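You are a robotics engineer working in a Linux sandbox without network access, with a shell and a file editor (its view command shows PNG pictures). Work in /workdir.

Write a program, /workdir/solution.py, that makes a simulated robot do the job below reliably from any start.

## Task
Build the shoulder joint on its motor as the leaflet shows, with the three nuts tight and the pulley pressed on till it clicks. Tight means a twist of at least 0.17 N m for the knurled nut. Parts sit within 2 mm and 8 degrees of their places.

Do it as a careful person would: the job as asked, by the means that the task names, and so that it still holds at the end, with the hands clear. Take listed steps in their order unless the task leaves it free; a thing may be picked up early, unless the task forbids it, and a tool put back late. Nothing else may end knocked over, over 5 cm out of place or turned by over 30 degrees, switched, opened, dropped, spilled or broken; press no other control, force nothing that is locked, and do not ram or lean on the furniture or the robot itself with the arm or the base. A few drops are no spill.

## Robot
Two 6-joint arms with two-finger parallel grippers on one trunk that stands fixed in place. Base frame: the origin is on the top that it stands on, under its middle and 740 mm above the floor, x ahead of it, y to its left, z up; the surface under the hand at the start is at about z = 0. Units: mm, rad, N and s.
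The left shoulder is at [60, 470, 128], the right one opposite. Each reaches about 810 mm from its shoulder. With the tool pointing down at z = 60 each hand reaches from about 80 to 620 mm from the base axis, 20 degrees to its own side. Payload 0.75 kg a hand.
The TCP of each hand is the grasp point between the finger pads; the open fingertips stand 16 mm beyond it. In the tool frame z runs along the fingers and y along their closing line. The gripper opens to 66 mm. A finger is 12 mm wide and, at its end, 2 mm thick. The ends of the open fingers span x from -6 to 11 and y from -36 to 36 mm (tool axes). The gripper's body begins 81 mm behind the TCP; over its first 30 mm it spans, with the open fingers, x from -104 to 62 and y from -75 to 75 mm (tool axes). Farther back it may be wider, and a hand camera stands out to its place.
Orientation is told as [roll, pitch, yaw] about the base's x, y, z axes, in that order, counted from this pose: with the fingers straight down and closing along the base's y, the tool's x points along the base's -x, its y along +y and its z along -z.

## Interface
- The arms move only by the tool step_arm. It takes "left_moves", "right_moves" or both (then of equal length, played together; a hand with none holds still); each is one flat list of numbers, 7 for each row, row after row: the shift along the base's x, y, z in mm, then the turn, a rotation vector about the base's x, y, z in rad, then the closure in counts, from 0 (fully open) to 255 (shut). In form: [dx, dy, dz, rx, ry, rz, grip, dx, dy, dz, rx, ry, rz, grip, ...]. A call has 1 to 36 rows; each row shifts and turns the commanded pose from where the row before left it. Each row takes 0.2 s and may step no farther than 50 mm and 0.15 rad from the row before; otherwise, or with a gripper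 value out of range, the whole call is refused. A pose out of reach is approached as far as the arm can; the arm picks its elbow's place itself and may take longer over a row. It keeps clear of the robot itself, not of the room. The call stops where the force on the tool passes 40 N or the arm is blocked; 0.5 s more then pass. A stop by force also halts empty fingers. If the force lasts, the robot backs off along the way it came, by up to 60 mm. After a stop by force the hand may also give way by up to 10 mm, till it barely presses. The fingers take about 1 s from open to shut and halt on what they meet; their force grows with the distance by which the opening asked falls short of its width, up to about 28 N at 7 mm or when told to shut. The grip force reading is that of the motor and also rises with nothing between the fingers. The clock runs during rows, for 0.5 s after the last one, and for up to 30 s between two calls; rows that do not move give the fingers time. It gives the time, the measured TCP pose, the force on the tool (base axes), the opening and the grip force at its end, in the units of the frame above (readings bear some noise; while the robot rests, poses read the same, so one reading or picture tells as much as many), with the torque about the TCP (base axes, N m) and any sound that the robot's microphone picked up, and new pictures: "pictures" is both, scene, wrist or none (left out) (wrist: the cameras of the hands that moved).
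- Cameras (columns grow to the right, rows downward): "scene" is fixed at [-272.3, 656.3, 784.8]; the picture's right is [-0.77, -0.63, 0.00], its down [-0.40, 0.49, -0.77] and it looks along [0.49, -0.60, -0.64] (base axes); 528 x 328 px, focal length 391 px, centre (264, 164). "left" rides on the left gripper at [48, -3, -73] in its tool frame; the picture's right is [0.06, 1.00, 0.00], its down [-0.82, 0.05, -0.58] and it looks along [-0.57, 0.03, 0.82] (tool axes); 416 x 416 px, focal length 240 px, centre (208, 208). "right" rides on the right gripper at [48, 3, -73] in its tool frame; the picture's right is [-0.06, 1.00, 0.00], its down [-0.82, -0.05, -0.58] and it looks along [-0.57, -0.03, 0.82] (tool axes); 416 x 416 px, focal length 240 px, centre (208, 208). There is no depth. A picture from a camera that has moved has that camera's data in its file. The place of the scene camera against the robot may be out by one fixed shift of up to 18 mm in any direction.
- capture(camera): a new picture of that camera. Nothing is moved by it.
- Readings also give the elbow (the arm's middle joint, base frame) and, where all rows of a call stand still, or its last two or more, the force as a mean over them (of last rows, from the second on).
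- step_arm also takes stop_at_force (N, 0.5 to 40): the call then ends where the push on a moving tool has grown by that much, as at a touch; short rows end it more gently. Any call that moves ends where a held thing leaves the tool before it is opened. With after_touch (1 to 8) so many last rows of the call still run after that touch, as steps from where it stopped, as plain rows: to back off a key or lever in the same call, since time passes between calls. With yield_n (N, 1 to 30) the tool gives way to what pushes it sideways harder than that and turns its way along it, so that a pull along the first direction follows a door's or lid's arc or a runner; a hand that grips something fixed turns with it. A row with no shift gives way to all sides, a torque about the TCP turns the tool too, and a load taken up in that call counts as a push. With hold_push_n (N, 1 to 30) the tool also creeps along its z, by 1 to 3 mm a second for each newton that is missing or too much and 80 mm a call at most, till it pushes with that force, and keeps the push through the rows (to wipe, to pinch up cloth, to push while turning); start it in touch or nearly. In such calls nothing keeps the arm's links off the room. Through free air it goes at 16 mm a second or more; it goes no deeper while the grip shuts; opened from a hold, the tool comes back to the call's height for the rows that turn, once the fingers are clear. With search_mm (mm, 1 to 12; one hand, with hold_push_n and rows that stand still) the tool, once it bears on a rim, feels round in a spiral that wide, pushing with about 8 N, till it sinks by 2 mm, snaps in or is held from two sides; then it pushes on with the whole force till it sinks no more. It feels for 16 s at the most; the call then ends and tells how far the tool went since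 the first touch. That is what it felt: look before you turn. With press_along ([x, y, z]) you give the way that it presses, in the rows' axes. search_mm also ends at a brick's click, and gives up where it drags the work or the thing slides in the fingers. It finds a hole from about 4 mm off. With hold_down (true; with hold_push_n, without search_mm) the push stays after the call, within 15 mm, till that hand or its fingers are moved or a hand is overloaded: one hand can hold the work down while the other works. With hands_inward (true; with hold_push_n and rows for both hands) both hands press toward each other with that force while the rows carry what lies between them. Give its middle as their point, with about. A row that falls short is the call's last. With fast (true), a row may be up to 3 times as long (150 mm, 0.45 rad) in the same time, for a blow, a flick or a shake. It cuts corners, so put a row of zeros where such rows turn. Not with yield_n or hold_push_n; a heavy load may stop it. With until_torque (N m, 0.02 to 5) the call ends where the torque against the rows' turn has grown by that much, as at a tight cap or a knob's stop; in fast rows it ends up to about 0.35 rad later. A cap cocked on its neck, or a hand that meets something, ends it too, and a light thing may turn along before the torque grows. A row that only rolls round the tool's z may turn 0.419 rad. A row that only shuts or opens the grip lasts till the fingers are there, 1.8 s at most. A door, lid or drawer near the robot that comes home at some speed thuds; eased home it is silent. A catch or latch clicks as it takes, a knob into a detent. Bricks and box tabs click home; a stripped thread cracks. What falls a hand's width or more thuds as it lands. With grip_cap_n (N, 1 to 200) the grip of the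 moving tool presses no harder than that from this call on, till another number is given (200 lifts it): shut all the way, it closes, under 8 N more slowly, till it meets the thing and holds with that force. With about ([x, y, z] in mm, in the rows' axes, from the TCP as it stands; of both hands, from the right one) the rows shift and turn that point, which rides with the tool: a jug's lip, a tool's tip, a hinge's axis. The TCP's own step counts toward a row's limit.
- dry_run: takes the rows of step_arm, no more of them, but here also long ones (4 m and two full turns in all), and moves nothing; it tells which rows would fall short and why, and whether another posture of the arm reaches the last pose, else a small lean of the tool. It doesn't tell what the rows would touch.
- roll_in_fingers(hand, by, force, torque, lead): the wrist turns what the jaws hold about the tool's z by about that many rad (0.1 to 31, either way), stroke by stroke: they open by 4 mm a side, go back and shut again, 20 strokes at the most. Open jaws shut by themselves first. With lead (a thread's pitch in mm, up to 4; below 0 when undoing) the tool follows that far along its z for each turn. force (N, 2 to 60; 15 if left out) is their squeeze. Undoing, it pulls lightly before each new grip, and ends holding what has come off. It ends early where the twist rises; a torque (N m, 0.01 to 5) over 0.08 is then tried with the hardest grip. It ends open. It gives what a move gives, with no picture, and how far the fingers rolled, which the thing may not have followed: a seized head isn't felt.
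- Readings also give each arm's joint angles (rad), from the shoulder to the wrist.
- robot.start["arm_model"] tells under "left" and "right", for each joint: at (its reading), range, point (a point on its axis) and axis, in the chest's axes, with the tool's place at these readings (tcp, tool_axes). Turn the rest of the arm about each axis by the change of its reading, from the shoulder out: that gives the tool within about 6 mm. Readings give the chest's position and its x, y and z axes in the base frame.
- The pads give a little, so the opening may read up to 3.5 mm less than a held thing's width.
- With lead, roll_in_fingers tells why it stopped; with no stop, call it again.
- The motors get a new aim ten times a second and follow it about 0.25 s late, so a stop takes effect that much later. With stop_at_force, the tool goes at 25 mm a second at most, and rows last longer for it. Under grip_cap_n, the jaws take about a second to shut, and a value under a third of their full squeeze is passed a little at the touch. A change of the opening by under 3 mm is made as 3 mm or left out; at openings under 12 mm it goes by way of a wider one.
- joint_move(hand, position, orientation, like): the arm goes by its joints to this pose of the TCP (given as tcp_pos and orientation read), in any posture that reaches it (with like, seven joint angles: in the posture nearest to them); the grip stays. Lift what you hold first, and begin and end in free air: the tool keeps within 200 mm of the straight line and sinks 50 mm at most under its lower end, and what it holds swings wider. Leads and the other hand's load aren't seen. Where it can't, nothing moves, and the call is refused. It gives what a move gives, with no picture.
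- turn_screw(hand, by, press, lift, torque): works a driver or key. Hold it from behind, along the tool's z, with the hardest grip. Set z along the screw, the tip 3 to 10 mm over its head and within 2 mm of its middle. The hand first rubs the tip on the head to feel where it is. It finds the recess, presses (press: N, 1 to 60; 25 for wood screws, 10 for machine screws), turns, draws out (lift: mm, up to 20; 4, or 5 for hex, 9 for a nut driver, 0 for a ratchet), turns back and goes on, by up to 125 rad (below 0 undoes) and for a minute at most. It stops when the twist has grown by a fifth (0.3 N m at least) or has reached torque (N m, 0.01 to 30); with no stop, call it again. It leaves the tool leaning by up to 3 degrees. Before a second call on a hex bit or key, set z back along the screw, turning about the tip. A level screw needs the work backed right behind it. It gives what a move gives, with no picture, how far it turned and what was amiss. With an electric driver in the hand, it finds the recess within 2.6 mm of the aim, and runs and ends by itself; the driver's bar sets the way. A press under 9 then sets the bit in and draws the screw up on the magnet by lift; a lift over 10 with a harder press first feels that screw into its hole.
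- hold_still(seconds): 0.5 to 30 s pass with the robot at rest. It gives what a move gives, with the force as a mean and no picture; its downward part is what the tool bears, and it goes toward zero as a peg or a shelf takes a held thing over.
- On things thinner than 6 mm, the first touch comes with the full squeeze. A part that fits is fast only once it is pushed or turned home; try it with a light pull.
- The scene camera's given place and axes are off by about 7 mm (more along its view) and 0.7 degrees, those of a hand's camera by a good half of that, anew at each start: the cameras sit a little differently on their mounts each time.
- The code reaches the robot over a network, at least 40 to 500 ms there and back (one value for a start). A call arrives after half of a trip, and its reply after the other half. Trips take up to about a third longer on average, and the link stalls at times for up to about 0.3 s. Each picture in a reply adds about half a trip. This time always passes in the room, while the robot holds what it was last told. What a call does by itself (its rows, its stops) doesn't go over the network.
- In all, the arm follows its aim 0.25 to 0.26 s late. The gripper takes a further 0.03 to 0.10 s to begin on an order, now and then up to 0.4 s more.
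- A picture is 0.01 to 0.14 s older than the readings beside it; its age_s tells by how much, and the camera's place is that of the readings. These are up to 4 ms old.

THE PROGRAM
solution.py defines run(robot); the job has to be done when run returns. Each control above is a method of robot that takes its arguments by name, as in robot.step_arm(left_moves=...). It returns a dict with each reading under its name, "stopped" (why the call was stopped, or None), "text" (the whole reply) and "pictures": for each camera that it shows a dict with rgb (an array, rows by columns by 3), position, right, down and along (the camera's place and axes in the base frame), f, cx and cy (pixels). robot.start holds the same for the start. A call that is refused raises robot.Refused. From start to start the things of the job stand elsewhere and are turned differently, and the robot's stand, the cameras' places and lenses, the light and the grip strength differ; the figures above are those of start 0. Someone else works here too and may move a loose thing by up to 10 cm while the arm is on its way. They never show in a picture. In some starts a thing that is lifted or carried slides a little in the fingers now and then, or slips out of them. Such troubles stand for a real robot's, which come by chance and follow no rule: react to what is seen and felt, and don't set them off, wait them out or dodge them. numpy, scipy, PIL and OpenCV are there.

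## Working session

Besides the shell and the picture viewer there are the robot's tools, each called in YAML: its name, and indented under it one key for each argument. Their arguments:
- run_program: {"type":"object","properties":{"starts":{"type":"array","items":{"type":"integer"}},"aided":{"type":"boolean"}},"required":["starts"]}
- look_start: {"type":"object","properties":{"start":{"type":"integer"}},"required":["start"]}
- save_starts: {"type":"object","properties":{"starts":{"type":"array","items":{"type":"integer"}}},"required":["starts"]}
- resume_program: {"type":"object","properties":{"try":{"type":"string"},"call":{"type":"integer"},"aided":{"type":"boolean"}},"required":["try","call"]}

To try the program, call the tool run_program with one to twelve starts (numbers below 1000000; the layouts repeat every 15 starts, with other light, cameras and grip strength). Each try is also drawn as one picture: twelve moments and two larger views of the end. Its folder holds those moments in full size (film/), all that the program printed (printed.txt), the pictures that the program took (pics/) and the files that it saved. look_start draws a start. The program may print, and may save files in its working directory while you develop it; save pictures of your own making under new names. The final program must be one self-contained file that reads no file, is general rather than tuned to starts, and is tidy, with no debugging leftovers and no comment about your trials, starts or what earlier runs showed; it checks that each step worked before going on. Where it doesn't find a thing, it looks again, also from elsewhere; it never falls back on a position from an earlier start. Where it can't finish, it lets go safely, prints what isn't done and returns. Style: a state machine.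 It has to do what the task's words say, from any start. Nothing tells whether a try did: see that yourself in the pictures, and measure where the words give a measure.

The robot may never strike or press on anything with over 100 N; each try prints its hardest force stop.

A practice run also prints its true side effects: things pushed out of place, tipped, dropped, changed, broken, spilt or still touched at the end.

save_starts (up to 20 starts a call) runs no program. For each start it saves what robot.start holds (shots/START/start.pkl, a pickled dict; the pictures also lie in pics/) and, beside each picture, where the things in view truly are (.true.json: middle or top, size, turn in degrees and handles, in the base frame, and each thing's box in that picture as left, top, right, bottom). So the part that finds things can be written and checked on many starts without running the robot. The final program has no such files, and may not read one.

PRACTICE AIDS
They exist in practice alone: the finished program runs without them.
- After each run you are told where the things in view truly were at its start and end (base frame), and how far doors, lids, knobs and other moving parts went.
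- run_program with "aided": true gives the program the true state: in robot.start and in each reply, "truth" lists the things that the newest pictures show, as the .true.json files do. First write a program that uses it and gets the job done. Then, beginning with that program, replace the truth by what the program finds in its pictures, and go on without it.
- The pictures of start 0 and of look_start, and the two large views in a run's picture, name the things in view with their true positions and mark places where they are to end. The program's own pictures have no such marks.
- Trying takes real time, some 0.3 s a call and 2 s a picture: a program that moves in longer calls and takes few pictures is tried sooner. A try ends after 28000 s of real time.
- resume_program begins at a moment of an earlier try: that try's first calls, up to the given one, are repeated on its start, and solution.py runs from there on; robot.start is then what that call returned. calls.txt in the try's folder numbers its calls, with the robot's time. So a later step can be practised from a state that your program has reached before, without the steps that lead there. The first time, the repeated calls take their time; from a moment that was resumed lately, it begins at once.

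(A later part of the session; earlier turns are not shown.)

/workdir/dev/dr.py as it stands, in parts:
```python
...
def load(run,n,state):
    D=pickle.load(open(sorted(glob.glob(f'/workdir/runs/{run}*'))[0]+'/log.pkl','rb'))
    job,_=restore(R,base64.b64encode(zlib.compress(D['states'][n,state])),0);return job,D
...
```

```bash
cd /workdir/runs/031_start40; ls; sed -n '1,3p;170,172p' calls.txt | cut -c1-420; ls pics | tail -3; cat pics/$(ls pics | grep json | grep -v true | tail -1) | cut -c1-500; cd /workdir/dev; cat src/10_geom.py | head -40
```

```text
calls.txt
film
film.png
log.pkl
pics
printed.txt
solution.py
trace.txt
1 2.5 s step_arm
2 4.1 s joint_move
3 5.4 s joint_move
170 456.1 s step_arm
171 459.6 s step_arm
172 463.0 s step_arm
215_left.png
224_left.json
224_left.png
{"position": [57.2, 33.5, 216.0], "right": [-0.1026, 0.9946, -0.0147], "down": [0.7879, 0.0903, 0.6092], "along": [0.6072, 0.0509, -0.7929], "f": 240.1, "cx": 208.0, "cy": 208.0, "age_s": 0.032}
"""Builds the cycloidal shoulder joint on its motor, guided by the two wrist cameras."""
import re
from itertools import groupby

import cv2
import numpy as np
from scipy.spatial.transform import Rotation

PI = np.pi
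norm = np.linalg.norm


class Trouble(Exception):
    """A step did not have the effect it should have; remedy is the state that can put it right, if one is known."""

    def __init__(self, what, remedy=None):
        super().__init__(what)
        self.remedy = remedy


# ---------------------------------------------------------------- geometry (mm, rad; poses are 4 x 4)

DOWN = np.diag([-1., 1., -1.])


def rot(v):
    return cv2.Rodrigues(np.array(v, float))[0]


def rotvec(R):
    return Rotation.from_matrix(R).as_rotvec()


def frame(at=(0, 0, 0), R=None):
    T = np.eye(4)
    T[:3, 3] = at
    if R is not None:
        T[:3, :3] = R
    return T
```

```bash
cd /workdir/dev; sed -n 40,200p src/10_geom.py; cat src/20_vision.py
```

```text
def inv(T):
    return frame(-T[:3, :3].T @ T[:3, 3], T[:3, :3].T)


def app(T, P):
    return np.asarray(P, float) @ T[:3, :3].T + T[:3, 3]


def bump(x):
    return frame(x[:3], rot(x[3:]))


def diff(T):
    return np.r_[T[:3, 3], rotvec(T[:3, :3])]


def upright(at, yaw=0.):
    return frame(at, rot([0, 0, yaw]))


def hanging(at, heading, pitch=0.):
    """Pose of a tool with its fingers down and its camera looking along the heading."""
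    return frame(at, rot([0, 0, heading]) @ rot([0, pitch, 0]) @ DOWN)


def raised(T, dz):
    return frame((0, 0, dz)) @ T


def yaw_of(T):
    return np.arctan2(-T[0, 1], T[1, 1])


def tilt_of(T):
    return np.arccos(min(1., abs(T[2, 2])))


def bearing(v):
    return np.arctan2(v[1], v[0])


def polar(r, angle, z=0.):
    return np.array([r * np.cos(angle), r * np.sin(angle), z])


def wrap(angle, period=2 * PI):
    return (angle + period / 2) % period - period / 2


def gap_xy(a, b):
    return norm(a[:2, 3] - b[:2, 3])


def least_squares(residual, x, rounds=6):
    for _ in range(rounds):
        r = residual(x)
        A = np.array([residual(x + 1e-5 * e) - r for e in np.eye(len(x))]).T / 1e-5
        x = x - np.linalg.lstsq(A, r, rcond=None)[0]
    return x


# ---------------------------------------------------------------- fitting models to the edges in a picture

FAINT, CLEAR = .3, .37   # scores of a fit that show a thing to be there, and that can be relied on


class Shape:
    """Edges of a thing in its own frame, and upright cylinders that hide what lies behind them."""

    def __init__(self):
        self.points = np.zeros((0, 3))
        self.along = np.zeros((0, 3))
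        self.solids = []
        self.sides = []

    def curve(self, points, along):
        self.points = np.vstack([self.points, points])
        self.along = np.vstack([self.along, along / norm(along, axis=1)[:, None]])
        return self

    def ring(self, r, z, x=0., y=0., start=0., end=2 * PI):
        n = max(3, int((end - start) * round(r + .01) / .8))
        a = start + (np.arange(n) + .5) / n * (end - start)
        return self.curve(np.c_[x + r * np.cos(a), y + r * np.sin(a), z + 0 * a], np.c_[-np.sin(a), np.cos(a), 0 * a])

    def line(self, a, b, n):
        a, b = np.array(a, float), np.array(b, float)
        return self.curve(a + np.linspace(.1, .9, n)[:, None] * (b - a), np.tile(b - a, (n, 1)))

    def solid(self, r, z0, z1, x=0., y=0.):
        self.solids.append((x, y, r, z0, z1))
        return self

    def post(self, r, z0, z1, x=0., y=0.):
        self.sides.append((x, y, r, z0, z1))
        return self.solid(r, z0, z1, x, y)

    def add(self, other, T, edges=True):
        def moved(cylinders):
            return [(*app(T, (x, y, 0))[:2], r, z0 + T[2, 3], z1 + T[2, 3]) for x, y, r, z0, z1 in cylinders]
        self.solids += moved(other.solids)
        if edges:
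            self.sides += moved(other.sides)
            self.curve(app(T, other.points), other.along @ T[:3, :3].T)
        return self

    def hides(self, points, eye, grow=0.):
        if not self.solids:
            return np.zeros(len(points), bool)
        x, y, r, z0, z1 = np.array(self.solids).T
        d = eye - points
        ta = (z0 + .05 - grow - points[:, 2:]) / (d[:, 2:] + 1e-9)
        tb = (z1 - .05 + grow - points[:, 2:]) / (d[:, 2:] + 1e-9)
        lo, hi = np.maximum(np.minimum(ta, tb), 0), np.minimum(np.maximum(ta, tb), 1)
        ox, oy = points[:, :1] - x, points[:, 1:2] - y
        t = np.clip(-(ox * d[:, :1] + oy * d[:, 1:2]) / ((d[:, :2] ** 2).sum(1)[:, None] + 1e-9), lo, hi)
        return ((lo < hi) & (np.hypot(ox + t * d[:, :1], oy + t * d[:, 1:2]) < r - .05 + grow)).any(1)

    def distance(self, points):
        """How near these points come to the cylinders; below 0 if one is inside."""
        x, y, r, z0, z1 = np.array(self.solids).T
        out = np.hypot(points[:, :1] - x, points[:, 1:2] - y) - r
        over = np.maximum(points[:, 2:] - z1, z0 - points[:, 2:])
        return np.maximum(out, over).min()

    def all_edges(self, eye):
        points, along = [self.points], [self.along]
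        for x, y, r, z0, z1 in self.sides:
            d = np.hypot(eye[0] - x, eye[1] - y)
            if d > 1.3 * r:
                z = np.linspace(z0 + .5, z1 - .5, int(round(z1 - z0) * d / norm(eye) / .8) + 1)
                for side in (-1, 1):
                    a = np.arctan2(eye[1] - y, eye[0] - x) + side * np.arccos(r / d)
                    points.append(np.c_[x + r * np.cos(a) + 0 * z, y + r * np.sin(a) + 0 * z, z])
                    along.append(np.tile([0., 0., -side], (len(z), 1)))
        return np.vstack(points), np.vstack(along)


class Fit:
    """A pose found in a picture: how well the edges agree (0 to 1) and how firmly they fix it."""

    def __init__(self, pose, score=0., count=0, firmness=None):
        self.pose, self.score, self.count, self.firmness = pose, score, count, firmness


class Picture:
    def __init__(self, shot, pose):
        self.pose = pose
        self.f = shot['f']
        self.centre = np.array([shot['cx'], shot['cy']]) - .5
        self.image = cv2.GaussianBlur(np.asarray(shot['rgb']).astype(np.float32), (0, 0), .5)
        grey = self.image.mean(2)
        self.noise = max(.35, 1.5 * np.median(abs(np.diff(grey, axis=1))))
        pale = (np.ptp(self.image, axis=2) < .25 * grey) & (grey > np.percentile(grey, 40))
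        self.white = np.median(self.image[pale], axis=0) if pale.any() else np.full(3, grey.mean() + 1)
        self.hidden = np.zeros(grey.shape, np.uint8)
        self.in_front = []

    def project(self, points):
        q = app(inv(self.pose), points)
        return q[..., :2] / np.maximum(q[..., 2:], 1) * self.f + self.centre

    def sample(self, uv):
        uv = uv.astype(np.float32)
        return cv2.remap(self.image, uv[..., 0], uv[..., 1], cv2.INTER_LINEAR, borderMode=cv2.BORDER_REPLICATE)

    def hide(self, points):
        hull = cv2.convexHull(np.round(self.project(points)).astype(np.int32))
        cv2.fillConvexPoly(self.hidden, hull, 1)
        cv2.polylines(self.hidden, [hull], True, 1, 6)

    def shows(self, points):
        uv = self.project(points)
        size = np.array(self.hidden.shape[::-1])
        ij = np.clip(np.round(uv), 0, size - 1).astype(int)
        ok = (uv > 3).all(1) & (uv < size - 4).all(1) & (self.hidden[ij[:, 1], ij[:, 0]] == 0)
        for shape, T in self.in_front:
            ok &= ~shape.hides(app(inv(T), points), app(inv(T), self.pose[:3, 3]), 1.)
        return ok

    def outline(self, shape, T):
        """The visible edge points of a shape, their pixels and their normals in the picture."""
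        eye = app(inv(T), self.pose[:3, 3])
        points, along = shape.all_edges(eye)
        ok = self.shows(app(T, points))
        ok[ok] = ~shape.hides(points[ok], eye)
        points, along = points[ok], along[ok]
        uv = self.project(app(T, points))
        t = self.project(app(T, points + .01 * along)) - uv
        t /= norm(t, axis=1)[:, None] + 1e-12
        return points, uv, np.c_[t[:, 1], -t[:, 0]]

    def nearest_edges(self, uv, normal, reach):
        """How far along each normal the likeliest edge lies, and how clear it is."""
        k = int(np.ceil(4.4 * reach)) + 3
        s = np.arange(-k, k + 1) * .5
        across = uv[:, None] + s[:, None] * normal[:, None]
        side = (normal[:, ::-1] * [-1, 1])[:, None]
        profile = (self.sample(across - side) + self.sample(across) + self.sample(across + side)) / 3
        slope = norm(profile[:, 2:] - profile[:, :-2], axis=2) / 1.73
        a, b, c = slope[:, :-2], slope[:, 1:-1], slope[:, 2:]
        peak = (b >= a) & (b > c)
        offset = np.where(peak, s[2:-2] + .25 * (a - c) / np.minimum(a - 2 * b + c, -1e-6), 0)
        clear = peak * b ** 2 / (b ** 2 + (5 * self.noise) ** 2)
        best = (clear * b ** .3 * np.exp(-.5 * (offset / reach) ** 2)).argmax(1)
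        return offset[np.arange(len(uv)), best], clear[np.arange(len(uv)), best]

    def leverage(self, T, points, normal):
        """Pixels that each edge point moves along its normal for a small change of the pose."""
        seen = inv(self.pose) @ T
        q = app(seen, points)
        g = self.f * np.c_[normal / q[:, 2:], -(normal * q[:, :2]).sum(1) / q[:, 2] ** 2] @ seen[:3, :3]
        return np.c_[g, np.cross(points, g)]

    def fit(self, shape, T, spread, prior=None, reaches=(3, 2, 1.5, 1, 1, .8)):
        """Refines pose T; spread tells how far each of its six parts may stray from the prior."""
        prior = T if prior is None else prior
        hold = np.diag(np.asarray(spread, float) ** -2)
        for reach in reaches:
            points, uv, normal = self.outline(shape, T)
            if len(points) < 12:
                return Fit(T)
            offset, clear = self.nearest_edges(uv, normal, reach)
            A = self.leverage(T, points, normal)
            strayed, x = diff(inv(prior) @ T), np.zeros(6)
            for _ in range(4):
                weight = clear / (1 + ((offset - A @ x) / (.5 * reach)) ** 2) ** 2
                firmness = A.T @ (A * weight[:, None])
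                x = np.linalg.solve(firmness + hold, A.T @ (weight * offset) - hold @ strayed)
            T = T @ bump(x)
        return Fit(T, float((clear * np.exp(-((offset - A @ x) / .85) ** 2)).mean()), len(points), firmness)

    def slide(self, shape, T, reach):
        """Shifts pose T across the picture, by up to reach pixels, to where its outline matches best."""
        points, uv, normal = self.outline(shape, T)
        if len(points) < 12:
            return T
        soft = cv2.GaussianBlur(self.image, (0, 0), .7)
        gx, gy = cv2.Sobel(soft, -1, 1, 0) / 8, cv2.Sobel(soft, -1, 0, 1) / 8
        votes = np.zeros((2 * reach + 1,) * 2, np.float32)
        sector = np.round(np.arctan2(normal[:, 1], normal[:, 0]) / (PI / 8)).astype(int) % 8
        for k in set(sector):
            c, s = float(np.cos(k * PI / 8)), float(np.sin(k * PI / 8))
            edge = np.maximum(norm(gx * c + gy * s, axis=2) - norm(gy * c - gx * s, axis=2), 0)
            edge = (edge / (edge + 4 * self.noise) * (self.hidden == 0)).astype(np.float32)
            edge = np.pad(cv2.GaussianBlur(edge, (0, 0), 1), reach)
            for u, v in np.round(uv[sector == k]).astype(int):
                votes += edge[v:v + 2 * reach + 1, u:u + 2 * reach + 1]
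        v, u = np.unravel_index(votes.argmax(), votes.shape)
        depth = app(inv(self.pose) @ T, points)[:, 2].mean()
        return frame(self.pose[:3, :2] @ [u - reach, v - reach] * depth / self.f) @ T


class Plan:
    """A picture redrawn as seen from straight above, true to scale at one height."""

    def __init__(self, picture, z, middle, half, cell=1.):
        self.z, self.cell = z, cell
        self.corner = np.array(middle[:2]) - half
        steps = np.arange(0, 2 * half, cell)
        x, y = np.meshgrid(self.corner[0] + steps, self.corner[1] + steps)
        points = np.dstack([x, y, z + 0 * x])
        self.image = picture.sample(picture.project(points))
        self.valid = picture.shows(points.reshape(-1, 3)).reshape(x.shape).astype(np.float32)
        gx, gy = cv2.Sobel(self.image, -1, 1, 0) / 8, cv2.Sobel(self.image, -1, 0, 1) / 8
        cos2, sin2 = (gx * gx - gy * gy).sum(2), (2 * gx * gy).sum(2)
        damp = self.valid / (np.hypot(cos2, sin2) + 3 * (2 * picture.noise) ** 2)
        self.cos2, self.sin2 = cos2 * damp, sin2 * damp

    def offsets(self, reach):
        """The cells round one cell, as complex numbers."""
        steps = np.arange(-int(reach / self.cell) - 1, int(reach / self.cell) + 2) * self.cell
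        return steps + 1j * steps[:, None]

    def kernel(self, inner, outer):
        offsets = self.offsets(outer)
        k = np.clip(np.minimum(abs(offsets) - inner, outer - abs(offsets)) / self.cell + .5, 0, 1)
        return k / k.sum(), np.angle(offsets)

    def roundness(self, r):
        """For each cell, how much of a circle of radius r round it is an edge."""
        k, angle = self.kernel(r - self.cell, r + self.cell)
        return cv2.filter2D(self.cos2, -1, k * np.cos(2 * angle)) + cv2.filter2D(self.sin2, -1, k * np.sin(2 * angle))

    def squareness(self, length, width, angle):
        """For each cell, how much of a rectangle round it, lying at this angle, is an edge."""
        offsets = self.offsets(np.hypot(length, width) / 2) * np.exp(-1j * angle)
        beyond_end, beyond_side = abs(offsets.real) - length / 2, abs(offsets.imag) - width / 2
        ends, sides = (abs(beyond_end) < 1) & (beyond_side < -1), (abs(beyond_side) < 1) & (beyond_end < -1)
        facing = self.cos2 * float(np.cos(2 * angle)) + self.sin2 * float(np.sin(2 * angle))
        return cv2.filter2D(facing, -1, (ends / ends.sum() - sides / sides.sum()) / 2)

    def colour(self, inner, outer):
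        return cv2.filter2D(self.image, -1, self.kernel(inner, outer)[0])

    def point(self, cell):
        return np.r_[self.corner + np.array(cell[::-1]) * self.cell, self.z]

    def peaks(self, score, least, apart):
        """The points and cells at which a score peaks, the highest first."""
        size = 2 * int(apart / self.cell) + 1
        rows, cols = np.nonzero((score >= cv2.dilate(score, np.ones((size, size)))) & (score > least))
        return [(self.point(cell), cell) for cell in sorted(zip(rows, cols), key=lambda cell: -score[cell])]
```

```bash
cd /workdir/dev; cat src/30_models.py src/50_calib.py src/60_find.py
```

```text
# ---------------------------------------------------------------- the things

PLATE, BOARD = 43.6, 8.     # heights of the motor's plate and of the peg board
STANDING, LYING, FLIPPED = 0., PI / 2, PI
PINS = [polar(35, k * PI / 3) for k in range(6)]
STUDS = [polar(58, k * 2 * PI / 3) for k in range(3)]


def motor_shape():
    """Origin in the middle of the plate's top; the triangle and the shaft's flat face -y."""
    shape = Shape().ring(67.52, -.29)
    mark = [(0, -46.3, .37), (-5.85, -61.9, .37), (5.85, -61.9, .37)]
    for k in range(3):
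        shape.line(mark[k], mark[k - 1], 16)
    for x, y, _ in PINS:
        shape.post(2.9, 0, 20.8, x, y).ring(2.9, 0, x, y).ring(1.75, 21.92, x, y)
    for x, y, _ in STUDS:
        shape.post(2.9, 0, 40.4, x, y).ring(2.9, 0, x, y).ring(2., 41.35, x, y)
    return shape.solid(4.5, 0, 26)


def finger_corners(gap, side, height):
    """The cross-section of a finger, so high above its tip, in the tool frame."""
    inner, outer = side * (gap / 2 + .1 * height), side * (gap / 2 + 1.55 + .457 * height)
    far, near, z = -1.08 - .36 * height, 8.88 + .192 * height, 16 - height
    return np.array([[far, inner, z], [near, inner, z], [near, outer, z], [far, outer, z]])


def finger_shape(gap):
    shape = Shape()
    for side in (-1, 1):
        tip = finger_corners(gap, side, 0)
        shape.line(tip[0], tip[1], 20)
        shape.line(tip[0], finger_corners(gap, side, 42)[0], 50)
        shape.line(tip[2], finger_corners(gap, side, 27)[2], 40)
    return shape


def rim_points(corners, n):
    return np.vstack([np.linspace(a, b, n, endpoint=False) for a, b in zip(corners, np.roll(corners, -1, 0))])


def tool_points(gap):
    """Points on the outside of the fingers, the hand camera and the gripper's body."""
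    fingers = [rim_points(finger_corners(gap, side, h), 5) for side in (-1, 1) for h in (*range(0, 44, 3), 55, 70)]
    camera = [(x, y, -64) for x in (38, 50, 62) for y in (-14, 0, 14)]
    body = [rim_points([(far, -30, z), (far, 30, z), (-35, 82, z), (35, 82, z), (62, 30, z), (62, -30, z), (35, -82, z), (-35, -82, z)], 4)
            for far, z in ((-70, -81), (-110, -108), (-125, -140))]
    return np.vstack(fingers + [camera] + body + [ring[::2] * [.5, .5, 1] for ring in body])


def pole_shape():
    """The post of the head camera, which stands between the arms and leans back."""
    shape = Shape().solid(50, 0, 60).solid(42, 60, 105)
    for z in range(105, 400, 25):
        shape.solid(24, z, z + 25, -.31 * (z - 68))
    return shape


def tube_shape(r, height, bore):
    return Shape().post(r, 0, height).ring(r, 0).ring(r, height).ring(bore, 0).ring(bore, height)


def nut_shape():
    head = Shape().post(12.2, 5.4, 14).ring(12.2, 5.4).ring(12.2, 14).ring(3.2, 14)
    return head.post(6, 0, 5.4).ring(6, 0).ring(6, 5.4).ring(3.2, 0)


def pulley_shape():
    return Shape().ring(19.85, 0).ring(19.8, 14.3).solid(19.85, 0, 1).solid(17.8, 0, 14.3).solid(19.8, 12.8, 14.3)


def cam_shape(throw):
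    """Origin on the bore's axis; the bore's flat and the white mark face -y."""
    flat = np.arccos(2.9 / 4.2)
    shape = Shape().post(9.47, 0, 8.5, throw).ring(9.47, 0, throw).ring(9.47, 8.5, throw)
    for z in (0, 8.5):
        shape.ring(4.2, z, start=flat - PI / 2, end=1.5 * PI - flat)
    shape.line((-3, -2.9, 0), (3, -2.9, 0), 7)
    for side in (-1, 1):
        shape.line((side * 3, -2.9, 8.5), (side * 1.4, -2.9, 8.5), 2)
        shape.line((side * 1.1, -3.6, 8.7), (side * 1.1, -8.7, 8.7), 10)
    return shape


def disc_shape(holes):
    """A valley faces +x; the first of the five holes lies at the given angle."""
    t = np.arange(220) * 2 * PI / 220
    along = 1j * (35 * np.exp(1j * t) - 15 * np.exp(6j * t))
    rim = 35 * np.exp(1j * t) - 2.5 * np.exp(6j * t) + 6.76j * along / abs(along)
    shape = Shape().curve(np.c_[rim.real, rim.imag, 9 + 0 * t], np.c_[along.real, along.imag, 0 * t])
    for k in range(5):
        shape.ring(5.2, 9, *polar(18.05, holes + k * 2 * PI / 5)[:2])
        shape.solid(9, 0, 9, *polar(20.5, (2 * k + 1) * PI / 5)[:2])
    return shape.ring(9.6, 9).solid(25, 0, 9)


def hub_pins():
    """One of the five pins under the hub's flange lies on +x."""
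    shape = Shape().solid(22.9, 20, 24)
    for k in range(5):
        shape.post(2.55, .5, 20, *polar(18, k * 2 * PI / 5)[:2])
    return shape


def hub_shape():
    shape = Shape().post(22.9, 20, 24).ring(22.9, 20).ring(22.9, 24)
    shape.post(10.9, 24, 44).ring(10.9, 24).ring(10.9, 44).solid(10, 44, 45)
    return shape.post(5.87, 45, 53).ring(5.87, 45).ring(5.87, 53).solid(4.87, 53, 54)


def cover_shape():
    """One of the three arms lies on +x."""
    shape = Shape().post(17.9, 5, 17).ring(17.9, 17).ring(17.9, 5).ring(11.3, 17).solid(29.8, 0, 5)
    arm = Shape().ring(3.4, 5, 58).solid(8.9, 0, 5, 58)
    for z in (0, 5):
        arm.ring(8.9, z, 58, 0, -1.3, 1.3).ring(29.8, z, start=.55, end=2 * PI / 3 - .55)
        arm.line((26, 14.07, z), (58, 8.9, z), 25).line((26, -14.07, z), (58, -8.9, z), 25)
    for x in range(32, 56, 5):
        arm.solid(8.8 + (58 - x) * .16, 0, 5, x)
    for k in range(3):
        shape.add(arm, upright((0, 0, 0), k * 2 * PI / 3))
    return shape


class Kind:
    """A kind of part. Its origin is the lowest point of its axis."""

    def __init__(self, name, hand, shape, hues, level, rings, paint, width, bite, rest=0., period=0., throw=0., grips=None):
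        self.name, self.hand, self.shape = name, hand, shape
        self.hues = hues                    # range of its hue in degrees, or None if it is grey
        self.level, self.rings = level, rings   # height and radii of the circles by which it is spotted
        self.paint = paint                  # radii between which its colour shows at that height
        self.width, self.bite = width, bite     # where it is gripped: its width, and the fingertips' height
        self.rest = rest                    # its height where it lies ready
        self.period = period                # the turn after which it is the same again; 0 if it is round
        self.middle = np.array([throw, 0, 0])
        self.grips = grips                  # (heading, x, y) of its good grips, if not all are good
        self.height = max(solid[4] for solid in shape.solids)
        bottom, top = shape.solids[0][3:]
        self.length, self.centre = top - bottom, self.middle + (0, 0, (bottom + top) / 2)   # of its round body

    def resting(self, at, level, yaw, posture):
        """Its pose in this posture on a surface at this level, with its centre over a point."""
        z = level + {STANDING: self.centre[2], LYING: self.width / 2, FLIPPED: self.height - self.centre[2]}[posture]
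        return upright((at[0], at[1], z), yaw) @ frame(R=rot([0, posture, 0])) @ frame(-self.centre)


ORANGE, BLUE = (11, 34), (190, 250)
LOBE_GRIPS = [(side * PI / 2, -2.2, 0) for side in (-1, 1)]
ORANGE_CAM = Kind('orange cam', 'left', cam_shape(2.5), ORANGE, 8.5, [9.5], (6, 8.5), 19, 2.5, period=2 * PI, throw=2.5)
BLUE_CAM = Kind('blue cam', 'left', cam_shape(-2.5), BLUE, 8.5, [9.5], (6, 8.5), 19, 2.5, period=2 * PI, throw=-2.5)
ROLLER = Kind('roller', 'left', tube_shape(6.4, 21, 3.25), (30, 65), 21, [6.4, 3.25], (4, 5.7), 13, 8, rest=BOARD)
SLEEVE = Kind('sleeve', 'left', tube_shape(6.95, 29, 3.3), None, 29, [6.95, 3.3], (4, 6), 14, 15, rest=BOARD)
WASHER = Kind('washer', 'left', tube_shape(13.6, 2.5, 4.4), None, 2.5, [13.6, 4.4], (6, 12), 27, -2.5, rest=16)
NUT = Kind('nut', 'left', nut_shape(), None, 14, [12.2, 3.2], (5, 11), 25, 4)
ORANGE_DISC = Kind('orange disc', 'right', disc_shape(0), ORANGE, 9, [9.6], (11, 13), 57, 3.5, period=2 * PI / 5, grips=LOBE_GRIPS)
BLUE_DISC = Kind('blue disc', 'right', disc_shape(PI / 5), BLUE, 9, [9.6], (11, 13), 57, 3.5, period=2 * PI / 5, grips=LOBE_GRIPS)
HUB = Kind('hub', 'right', hub_shape(), None, 24, [22.9], (13, 21), 22, 28, period=2 * PI / 5)
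COVER = Kind('cover', 'right', cover_shape(), (-15, 12), 17, [17.9, 11.3], (12.5, 16), 36, 8, period=2 * PI / 3)
PULLEY = Kind('pulley', 'right', pulley_shape(), (90, 170), 14.3, [19.8], (0, 17), 40, 3)
KINDS = [ORANGE_CAM, BLUE_CAM, ROLLER, SLEEVE, WASHER, NUT, ORANGE_DISC, BLUE_DISC, HUB, COVER, PULLEY]
TUMBLES = {ROLLER: [LYING], SLEEVE: [LYING], NUT: [LYING, FLIPPED], ORANGE_CAM: [LYING, FLIPPED], BLUE_CAM: [LYING, FLIPPED]}


class Step:
    """A part, its seat on the motor, and how it gets there.

    Its origin first meets something at the height entry, so far aside from the seat's axis.
    It then has to sink to each of the depths in turn, and is let go at the last."""

    def __init__(self, kind, seat, entry, depths, aside=(0, 0), turn=0., lean=0., low_side=0., stir=2.3, twist=0., rounds=7):
        self.kind, self.seat = kind, upright(seat, turn)
        self.entry = np.array([seat[0] + aside[0], seat[1] + aside[1], entry], float)
        self.goals = [np.array([*(seat if k else self.entry)[:2], z], float) for k, z in enumerate(depths)]
        self.lean, self.low_side = lean, low_side   # it starts tilted by so much, low in that direction
        self.stir, self.twist = stir, twist         # where it sticks, it is stirred and twisted by so much,
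        self.rounds = rounds                        # for so many rounds at the most


STEPS = [Step(ORANGE_CAM, (0, 0, 0), 26, (23.3, 18.3, 1), (0, -.6), twist=.04)]
STEPS += [Step(ROLLER, pin, 22, (19.3, 4)) for pin in PINS]
STEPS += [Step(ORANGE_DISC, (2.5, 0, 0), 23.5, (22.3, 16.8, 6.3, 5.5), (-1.3, .75), lean=.1, low_side=-PI / 6, twist=.06),
          Step(WASHER, (0, 0, 9), 26, (23.3, 18.3, 15)),
          Step(BLUE_CAM, (0, 0, 12), 26, (23.3, 18.3, 13), (0, -.6), twist=.04),
          Step(BLUE_DISC, (-2.5, 0, 12), 23.5, (22.3, 16.8, 15), (1.3, -.75), turn=PI, lean=.1, low_side=5 * PI / 6, twist=.06),
          Step(HUB, (0, 0, 3), 21, (18.3, 6.3, 4), (-2, 0), twist=.03)]
STEPS += [Step(SLEEVE, stud, 41.4, (38.7, 26, 6)) for stud in STUDS]
STEPS += [Step(COVER, (0, 0, 29), 48, (44.5, 38.7, 30), twist=.015)]
STEPS += [Step(NUT, stud + (0, 0, 33), 41.4, (39.8,), stir=1.8, rounds=2) for stud in STUDS]
STEPS += [Step(PULLEY, (0, 0, 48), 57, (55.5,), rounds=3)]


# ---------------------------------------------------------------- calibration on the fingers and the motor

def find_mount(arm):
    """Finds where the camera sits from the outline of the fingers at several openings."""
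    poses, weights = [], []
    for gap in (16, 40, 66):
        arm.grip(gap, look=True)
        picture, shape = arm.picture(masked=False), finger_shape(arm.gap)
        fits = []
        for depth in (-5, 0, 5):
            T = picture.slide(shape, frame(picture.pose[:3, 2] * depth) @ arm.pose, 30)
            fits.append(picture.fit(shape, T, (6, 6, 6, .004, .004, .004), arm.pose, (6, 4, 3, 2, 1.5, 1, 1)))
        fit = max(fits, key=lambda f: f.score)
        if fit.score > CLEAR:
            poses.append(inv(fit.pose) @ picture.pose)
            weights.append(fit.firmness)
    return list(zip(poses, weights))


def find_motor(picture, shape, near):
    """Looks for the motor's rim round a point, then fits its pins, studs and triangle."""
    plan = Plan(picture, PLATE, near, 260, 2.)
    score = np.max([plan.roundness(r) for r in (62, 64.7, 67.5, 70.3, 73)], 0)
    best, spread = Fit(None), (20, 20, 20, .08, .08, 1)
    for at, _ in plan.peaks(score, .2, 30)[:2]:
        fits = [picture.fit(shape, upright(at, yaw), spread, reaches=(5, 4, 3, 2, 1.5, 1)) for yaw in np.arange(15) * 2 * PI / 45]
        T = max(fits, key=lambda f: f.score).pose
        fits = [picture.fit(shape, T @ upright((0, 0, 0), k * PI / 3), spread) for k in range(6)]
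        best = max(fits + [best], key=lambda f: f.score)
    return best


def root(firmness, floor):
    """Square root of an information matrix, trusted no further than floor."""
    spread = np.linalg.inv(firmness + 1e-9 * np.eye(6)) + np.diag(np.square(floor))
    return np.linalg.inv(np.linalg.cholesky(spread))


def adjust(arm, mounts, views):
    """Solves for the joints' zero errors, the camera's mount and the motor's pose."""
    mounts = [(T, root(firmness, [.15] * 3 + [.004] * 3)) for T, firmness in mounts]
    views = [(q, seen, root(firmness, [.2] * 3 + [.001] * 3)) for q, seen, firmness in views]
    first = arm.chain(views[0][0])[0] @ arm.mount @ views[0][1]
    spread = np.r_[.015, .015, .015, .05, .05, .05, 5, 5, 5, .008, .008, .008]

    def residual(x):
        mount, motor = arm.given_mount @ bump(x[6:12]), upright((x[12], x[13], PLATE), x[14])
        parts = [x[:12] / spread] + [w @ diff(T @ inv(mount)) for T, w in mounts]
        parts += [w @ diff(inv(arm.chain(q + x[:6])[0] @ mount @ seen) @ motor) for q, seen, w in views]
        return np.concatenate(parts)
    x = least_squares(residual, np.r_[np.zeros(12), first[:2, 3], yaw_of(first)])
    arm.zero, arm.mount = x[:6], arm.given_mount @ bump(x[6:12])
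    return upright((x[12], x[13], PLATE), x[14])


def calibrate(arm):
    """Measures the arm's errors, and where the motor is, from several views of the motor."""
    mounts = find_mount(arm)
    if not mounts:
        raise Trouble(f'the {arm.hand} camera does not show the fingers')
    arm.mount = mounts[-1][0]
    for x, y in ((190, 0), (190, 90), (190, -90), (270, 0)):
        near = np.array([x, y, PLATE])
        arm.move(arm.viewpoint(near, 260, row=-70), look=True)
        picture = arm.picture()
        fit = find_motor(picture, motor_shape(), near)
        if fit.score > .42:
            break
    else:
        raise Trouble('the motor was not found')
    views = [(arm.q, inv(picture.pose) @ fit.pose, fit.firmness)]
    arm.motor, shape = adjust(arm, mounts, views), motor_shape()
    for distance, roll, pitch in ((190, 0, 0), (180, 1.2, 0), (170, 0, -.3), (180, -1.2, 0), (175, 0, .15)):
        view = arm.viewpoint(arm.motor[:3, 3], distance, roll, pitch, -55)
        if arm.spare(view) > 5:
            arm.move(view, look=True)
            picture = arm.picture()
            fit = picture.fit(shape, picture.slide(shape, arm.motor, 25), (8, 8, 8, .03, .03, .05), arm.motor)
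            if fit.score > CLEAR:
                views.append((arm.q, inv(picture.pose) @ fit.pose, fit.firmness))
                arm.motor = adjust(arm, mounts, views)
    if len(views) < 3:
        raise Trouble(f'the {arm.hand} camera got too few clear views of the motor')


# ---------------------------------------------------------------- finding loose parts

def coloured(kind, rgb, white, shaded=False):
    """Which of these colours a part of this kind can have."""
    hue, saturation, value = np.moveaxis(cv2.cvtColor((rgb / white).astype(np.float32), cv2.COLOR_RGB2HSV), -1, 0)
    if kind.hues is None:
        return (saturation < .25) & (shaded | ((value < .7) if kind is SLEEVE else (value > .5)))
    low, high = kind.hues
    return ((hue - low) % 360 < high - low) & (saturation > .3)


def painted_right(picture, kind, pose):
    """Whether the picture shows, on top of a part at this pose, a colour that its kind can have."""
    points = app(pose, [kind.middle + polar(np.mean(kind.paint), k * PI / 12, kind.level) for k in range(24)])
    if pose[2, 2] < .7:
        points = app(pose, kind.centre) + [polar(.3 * min(kind.length, kind.width) if pose[2, 2] > -.7 else 8, k) for k in range(24)]
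    points = points[picture.shows(points)]
    return len(points) > 0 and coloured(kind, picture.sample(picture.project(points)[None]), picture.white, True).mean() > .25


def leeway(kind, pose, turn):
    """How far a fit may stray from a resting pose, in the part's own axes."""
    if abs(pose[2, 2]) < .7:
        return .7, 4, 4, .2, .003, .001
    return 4, 4, .7, .003, .003, turn if kind.period and kind is not HUB else .001


def fit_resting(picture, kind, at, level, posture=STANDING, turns=None):
    """Fits a part that rests with its centre near this point, however it is turned."""
    if turns is None:
        turns = np.arange(0, kind.period, 4 / abs(kind.shape.points[:, :2]).max()) if kind.period and kind is not HUB else [0]
    poses = [kind.resting(at, level, turn, posture) for turn in turns]
    spread = leeway(kind, poses[0], .5)
    T = max((picture.fit(kind.shape, T, spread, reaches=(3, 2, 1.5)) for T in poses), key=lambda fit: fit.score).pose
    return Sighting(kind, picture.fit(kind.shape, T, spread, kind.resting(app(T, kind.centre), level, yaw_of(T), posture), (1.5, 1, .8)), level, posture)


def best_turn(picture, kind, fit, spread):
    """This fit, unless the part clearly fits better when it is turned a little."""
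    if not kind.period or kind is HUB:
        return fit
    step = 4 / abs(kind.shape.points[:, :2]).max()
    turns = [upright(kind.middle, side * turn) @ frame(-kind.middle) for turn in np.arange(step, .55, step) for side in (-1, 1)]
    other = max((picture.fit(kind.shape, fit.pose @ turn, spread) for turn in turns), key=lambda other: other.score)
    return other if other.score > fit.score + .04 else fit


class Sighting:
    """A loose part: its pose, the level of what it rests on, and its posture there."""

    def __init__(self, kind, fit, level, posture=STANDING):
        self.kind, self.pose, self.score, self.level, self.posture = kind, fit.pose, fit.score, level, posture

    @property
    def at(self):
        return app(self.pose, self.kind.centre)


def spot(picture, kind, near, half, least, level, posture):
    """The parts of one kind that rest in this way within half of a point, as far as this picture shows them."""
    if posture == LYING:
        plan, angles = Plan(picture, level + kind.width / 2, near, half + 30, .8), np.arange(16) * PI / 16
        scores = np.array([plan.squareness(kind.length, kind.width, angle) for angle in angles])
        found = plan.peaks(scores.max(0) * coloured(kind, plan.colour(-1, 4), picture.white), .7 * least, 12)[:8]
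        seen = [fit_resting(picture, kind, at, level, posture, angles[scores[:, i, j].argmax()] + np.array([0, PI])) for at, (i, j) in found]
    else:
        plan = Plan(picture, level + kind.level, near, half + 30, .8)
        score = np.mean([plan.roundness(r) for r in kind.rings], 0) * coloured(kind, plan.colour(*kind.paint), picture.white)
        seen = [fit_resting(picture, kind, at, level, posture) for at, _ in plan.peaks(score, .7 * least + .23, 12)[:8]]
    return [item for item in seen if item.score > least]


def spot_fallen(picture, kind, near, half, least, levels):
    return [item for level in levels for posture in [STANDING] + TUMBLES.get(kind, []) for item in spot(picture, kind, near, half, least, level, posture)]


def take_stock(arm, seen):
    """Adds sightings to the arm's stock; of those at one place, the clearest is kept."""
    seen, arm.stock = sorted(seen + arm.stock, key=lambda item: -item.score), []
    for item in seen:
        if gap_xy(item.pose, arm.motor) > 72 and norm(item.at[:2]) > 60 and all(norm((item.at - other.at)[:2]) > 12 for other in arm.stock):
            arm.stock.append(item)


def bare_spot(picture, near, drawback):
    """The middle of the barest patch of the table round a point; drawback tells what else speaks against a place."""
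    plan = Plan(picture, 0, near, 170, 2.)
    clutter = cv2.filter2D(np.hypot(plan.cos2, plan.sin2) + .3 * (1 - plan.valid), -1, plan.kernel(-2, 60)[0])
    cells = [(i, j) for i in range(35, 136, 10) for j in range(35, 136, 10)]
    return plan.point(min(cells, key=lambda cell: 1000 * clutter[cell] + drawback(plan.point(cell))))


def pin_turn(picture, hub):
    """The hub's turn at which the picture shows its pins, and by how much that beats any other."""
    pins = hub_pins()
    fits = [picture.fit(pins, upright(hub[:3, 3], turn), (.05, .05, .05, .001, .001, .05), reaches=(1.5, 1, .8))
            for turn in np.arange(24) * HUB.period / 24]
    best = max(fits, key=lambda fit: fit.score)
    rival = max(fit.score for fit in fits if abs(wrap(yaw_of(fit.pose) - yaw_of(best.pose), HUB.period)) > .17)
    return yaw_of(best.pose), best.score - rival
```

```bash
cd /workdir/dev; python3 - <<'E'
import pickle,glob,numpy as np
for r in sorted(glob.glob('/workdir/runs/030*')):
    st=pickle.load(open(r+'/log.pkl','rb'))['states']
    out=[]
    for k in sorted(st):
        if k[1] in('tick_off','report'):
            d=pickle.loads(st[k]); m=d['arms']['left']['motor'][1]
            out.append((np.degrees(np.arctan2(-m[0,1],m[1,1])),m[:2,3]))
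    print(r[-7:], ' '.join('%.0f'%(o[0]-out[0][0]) for o in out), np.round(out[-1][1]-out[0][1]))
E
cat src/*.py | grep -v '^\s*debug(' | awk 'length>130{print length": "$0}' | cut -c1-190; python3 -m pyflakes --version
```

```text
start30 0 0 0 0 0 0 0 2 2 2 2 2 2 2 2 2 2 2 2 2 2 [-1.  0.]
start31 0 0 0 0 0 0 0 0 0 0 0 0 0 0 0 0 -2 -2 -1 [-2.  2.]
start32 0 0 0 0 0 0 0 1 1 1 1 1 1 1 1 1 1 1 1 [-0.  2.]
start33 0 0 0 0 0 0 0 0 0 0 0 0 0 0 0 0 0 0 0 [0. 0.]
start34 0 0 0 0 0 0 0 0 0 0 0 0 [0. 0.]
start35 0 0 0 0 0 0 0 0 0 2 2 2 2 2 2 2 15 15 15 [-21. -15.]
start37 0 0 0 0 0 0 0 2 2 2 2 2 2 2 2 2 2 2 17 [-14. -10.]
start38 0 0 0 0 0 0 0 0 0 0 0 0 0 0 0 0 0 0 0 0 0 [0. 0.]
start40 0 0 0 0 0 0 0 2 2 2 2 2 [-1. -1.]
start41 0 0 0 0 0 0 0 0 0 0 0 0 0 0 0 0 0 0 -2 -2 -2 [-0.  4.]
start42 0 0 0 0 0 0 0 0 0 0 0 0 [0. 0.]
start43 0 0 0 0 0 0 0 0 0 0 0 0 0 0 0 0 -2 -2 -2 -2 -2 [-2.  0.]
139:     body = [rim_points([(far, -30, z), (far, 30, z), (-35, 82, z), (35, 82, z), (62, 30, z), (62, -30, z), (35, -82, z), (-35, -82, z)], 4)
131: ORANGE_DISC = Kind('orange disc', 'right', disc_shape(0), ORANGE, 9, [9.6], (11, 13), 57, 3.5, period=2 * PI / 5, grips=LOBE_GRIPS)
133:         points = app(pose, kind.centre) + [polar(.3 * min(kind.length, kind.width) if pose[2, 2] > -.7 else 8, k) for k in range(24)]
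153:     return Sighting(kind, picture.fit(kind.shape, T, spread, kind.resting(app(T, kind.centre), level, yaw_of(T), posture), (1.5, 1, .8)), level, posture)
141:         seen = [fit_resting(picture, kind, at, level, posture, angles[scores[:, i, j].argmax()] + np.array([0, PI])) for at, (i, j) in found]
154:     return [item for level in levels for posture in [STANDING] + TUMBLES.get(kind, []) for item in spot(picture, kind, near, half, least, level, posture)]
140:         if gap_xy(item.pose, arm.motor) > 72 and norm(item.at[:2]) > 60 and all(norm((item.at - other.at)[:2]) > 12 for other in arm.stock):
131:         there, put = min(((awkwardness(arm, T @ inv(held), kind.width + 4, obstacles), T) for T in puts), key=lambda pair: pair[0])
134:            ((180, 110, 0), (75, 180, -.3), (40, 270, -1.4), (100, 260, 0), (180, 330, 0), (340, 350, 0), (370, 200, 0), (330, 50, 0)))
132:                 other = picture.fit(shape, picture.slide(shape, motor @ upright((0, 0, 0), turn), 40), (10, 10, .7, .004, .004, .1))
143:                     x, y, _ = miss + polar(step.stir * vigour * min(1, (k + 1) / 2, (15 - k) / 6), step.low_side + (-1) ** rounds * k * PI / 5)
132:         arm.stock.append(Sighting(self.kind, Fit(self.kind.resting(app(pose, self.kind.centre), 0, yaw_of(pose), STANDING), 2.), 0))
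149:         planned, room = (self.obstacles().distance(app(self.lowest(self.seat) @ inv(held), tool_points(arm.gap))) for held in (self.grip, self.held))
134:                 raise Trouble(f'the {kind.name} is not home', {NUT: self.reach_nut, PULLEY: self.press_top}.get(kind, self.plan_grip))
python3.13: No module named pyflakes
```

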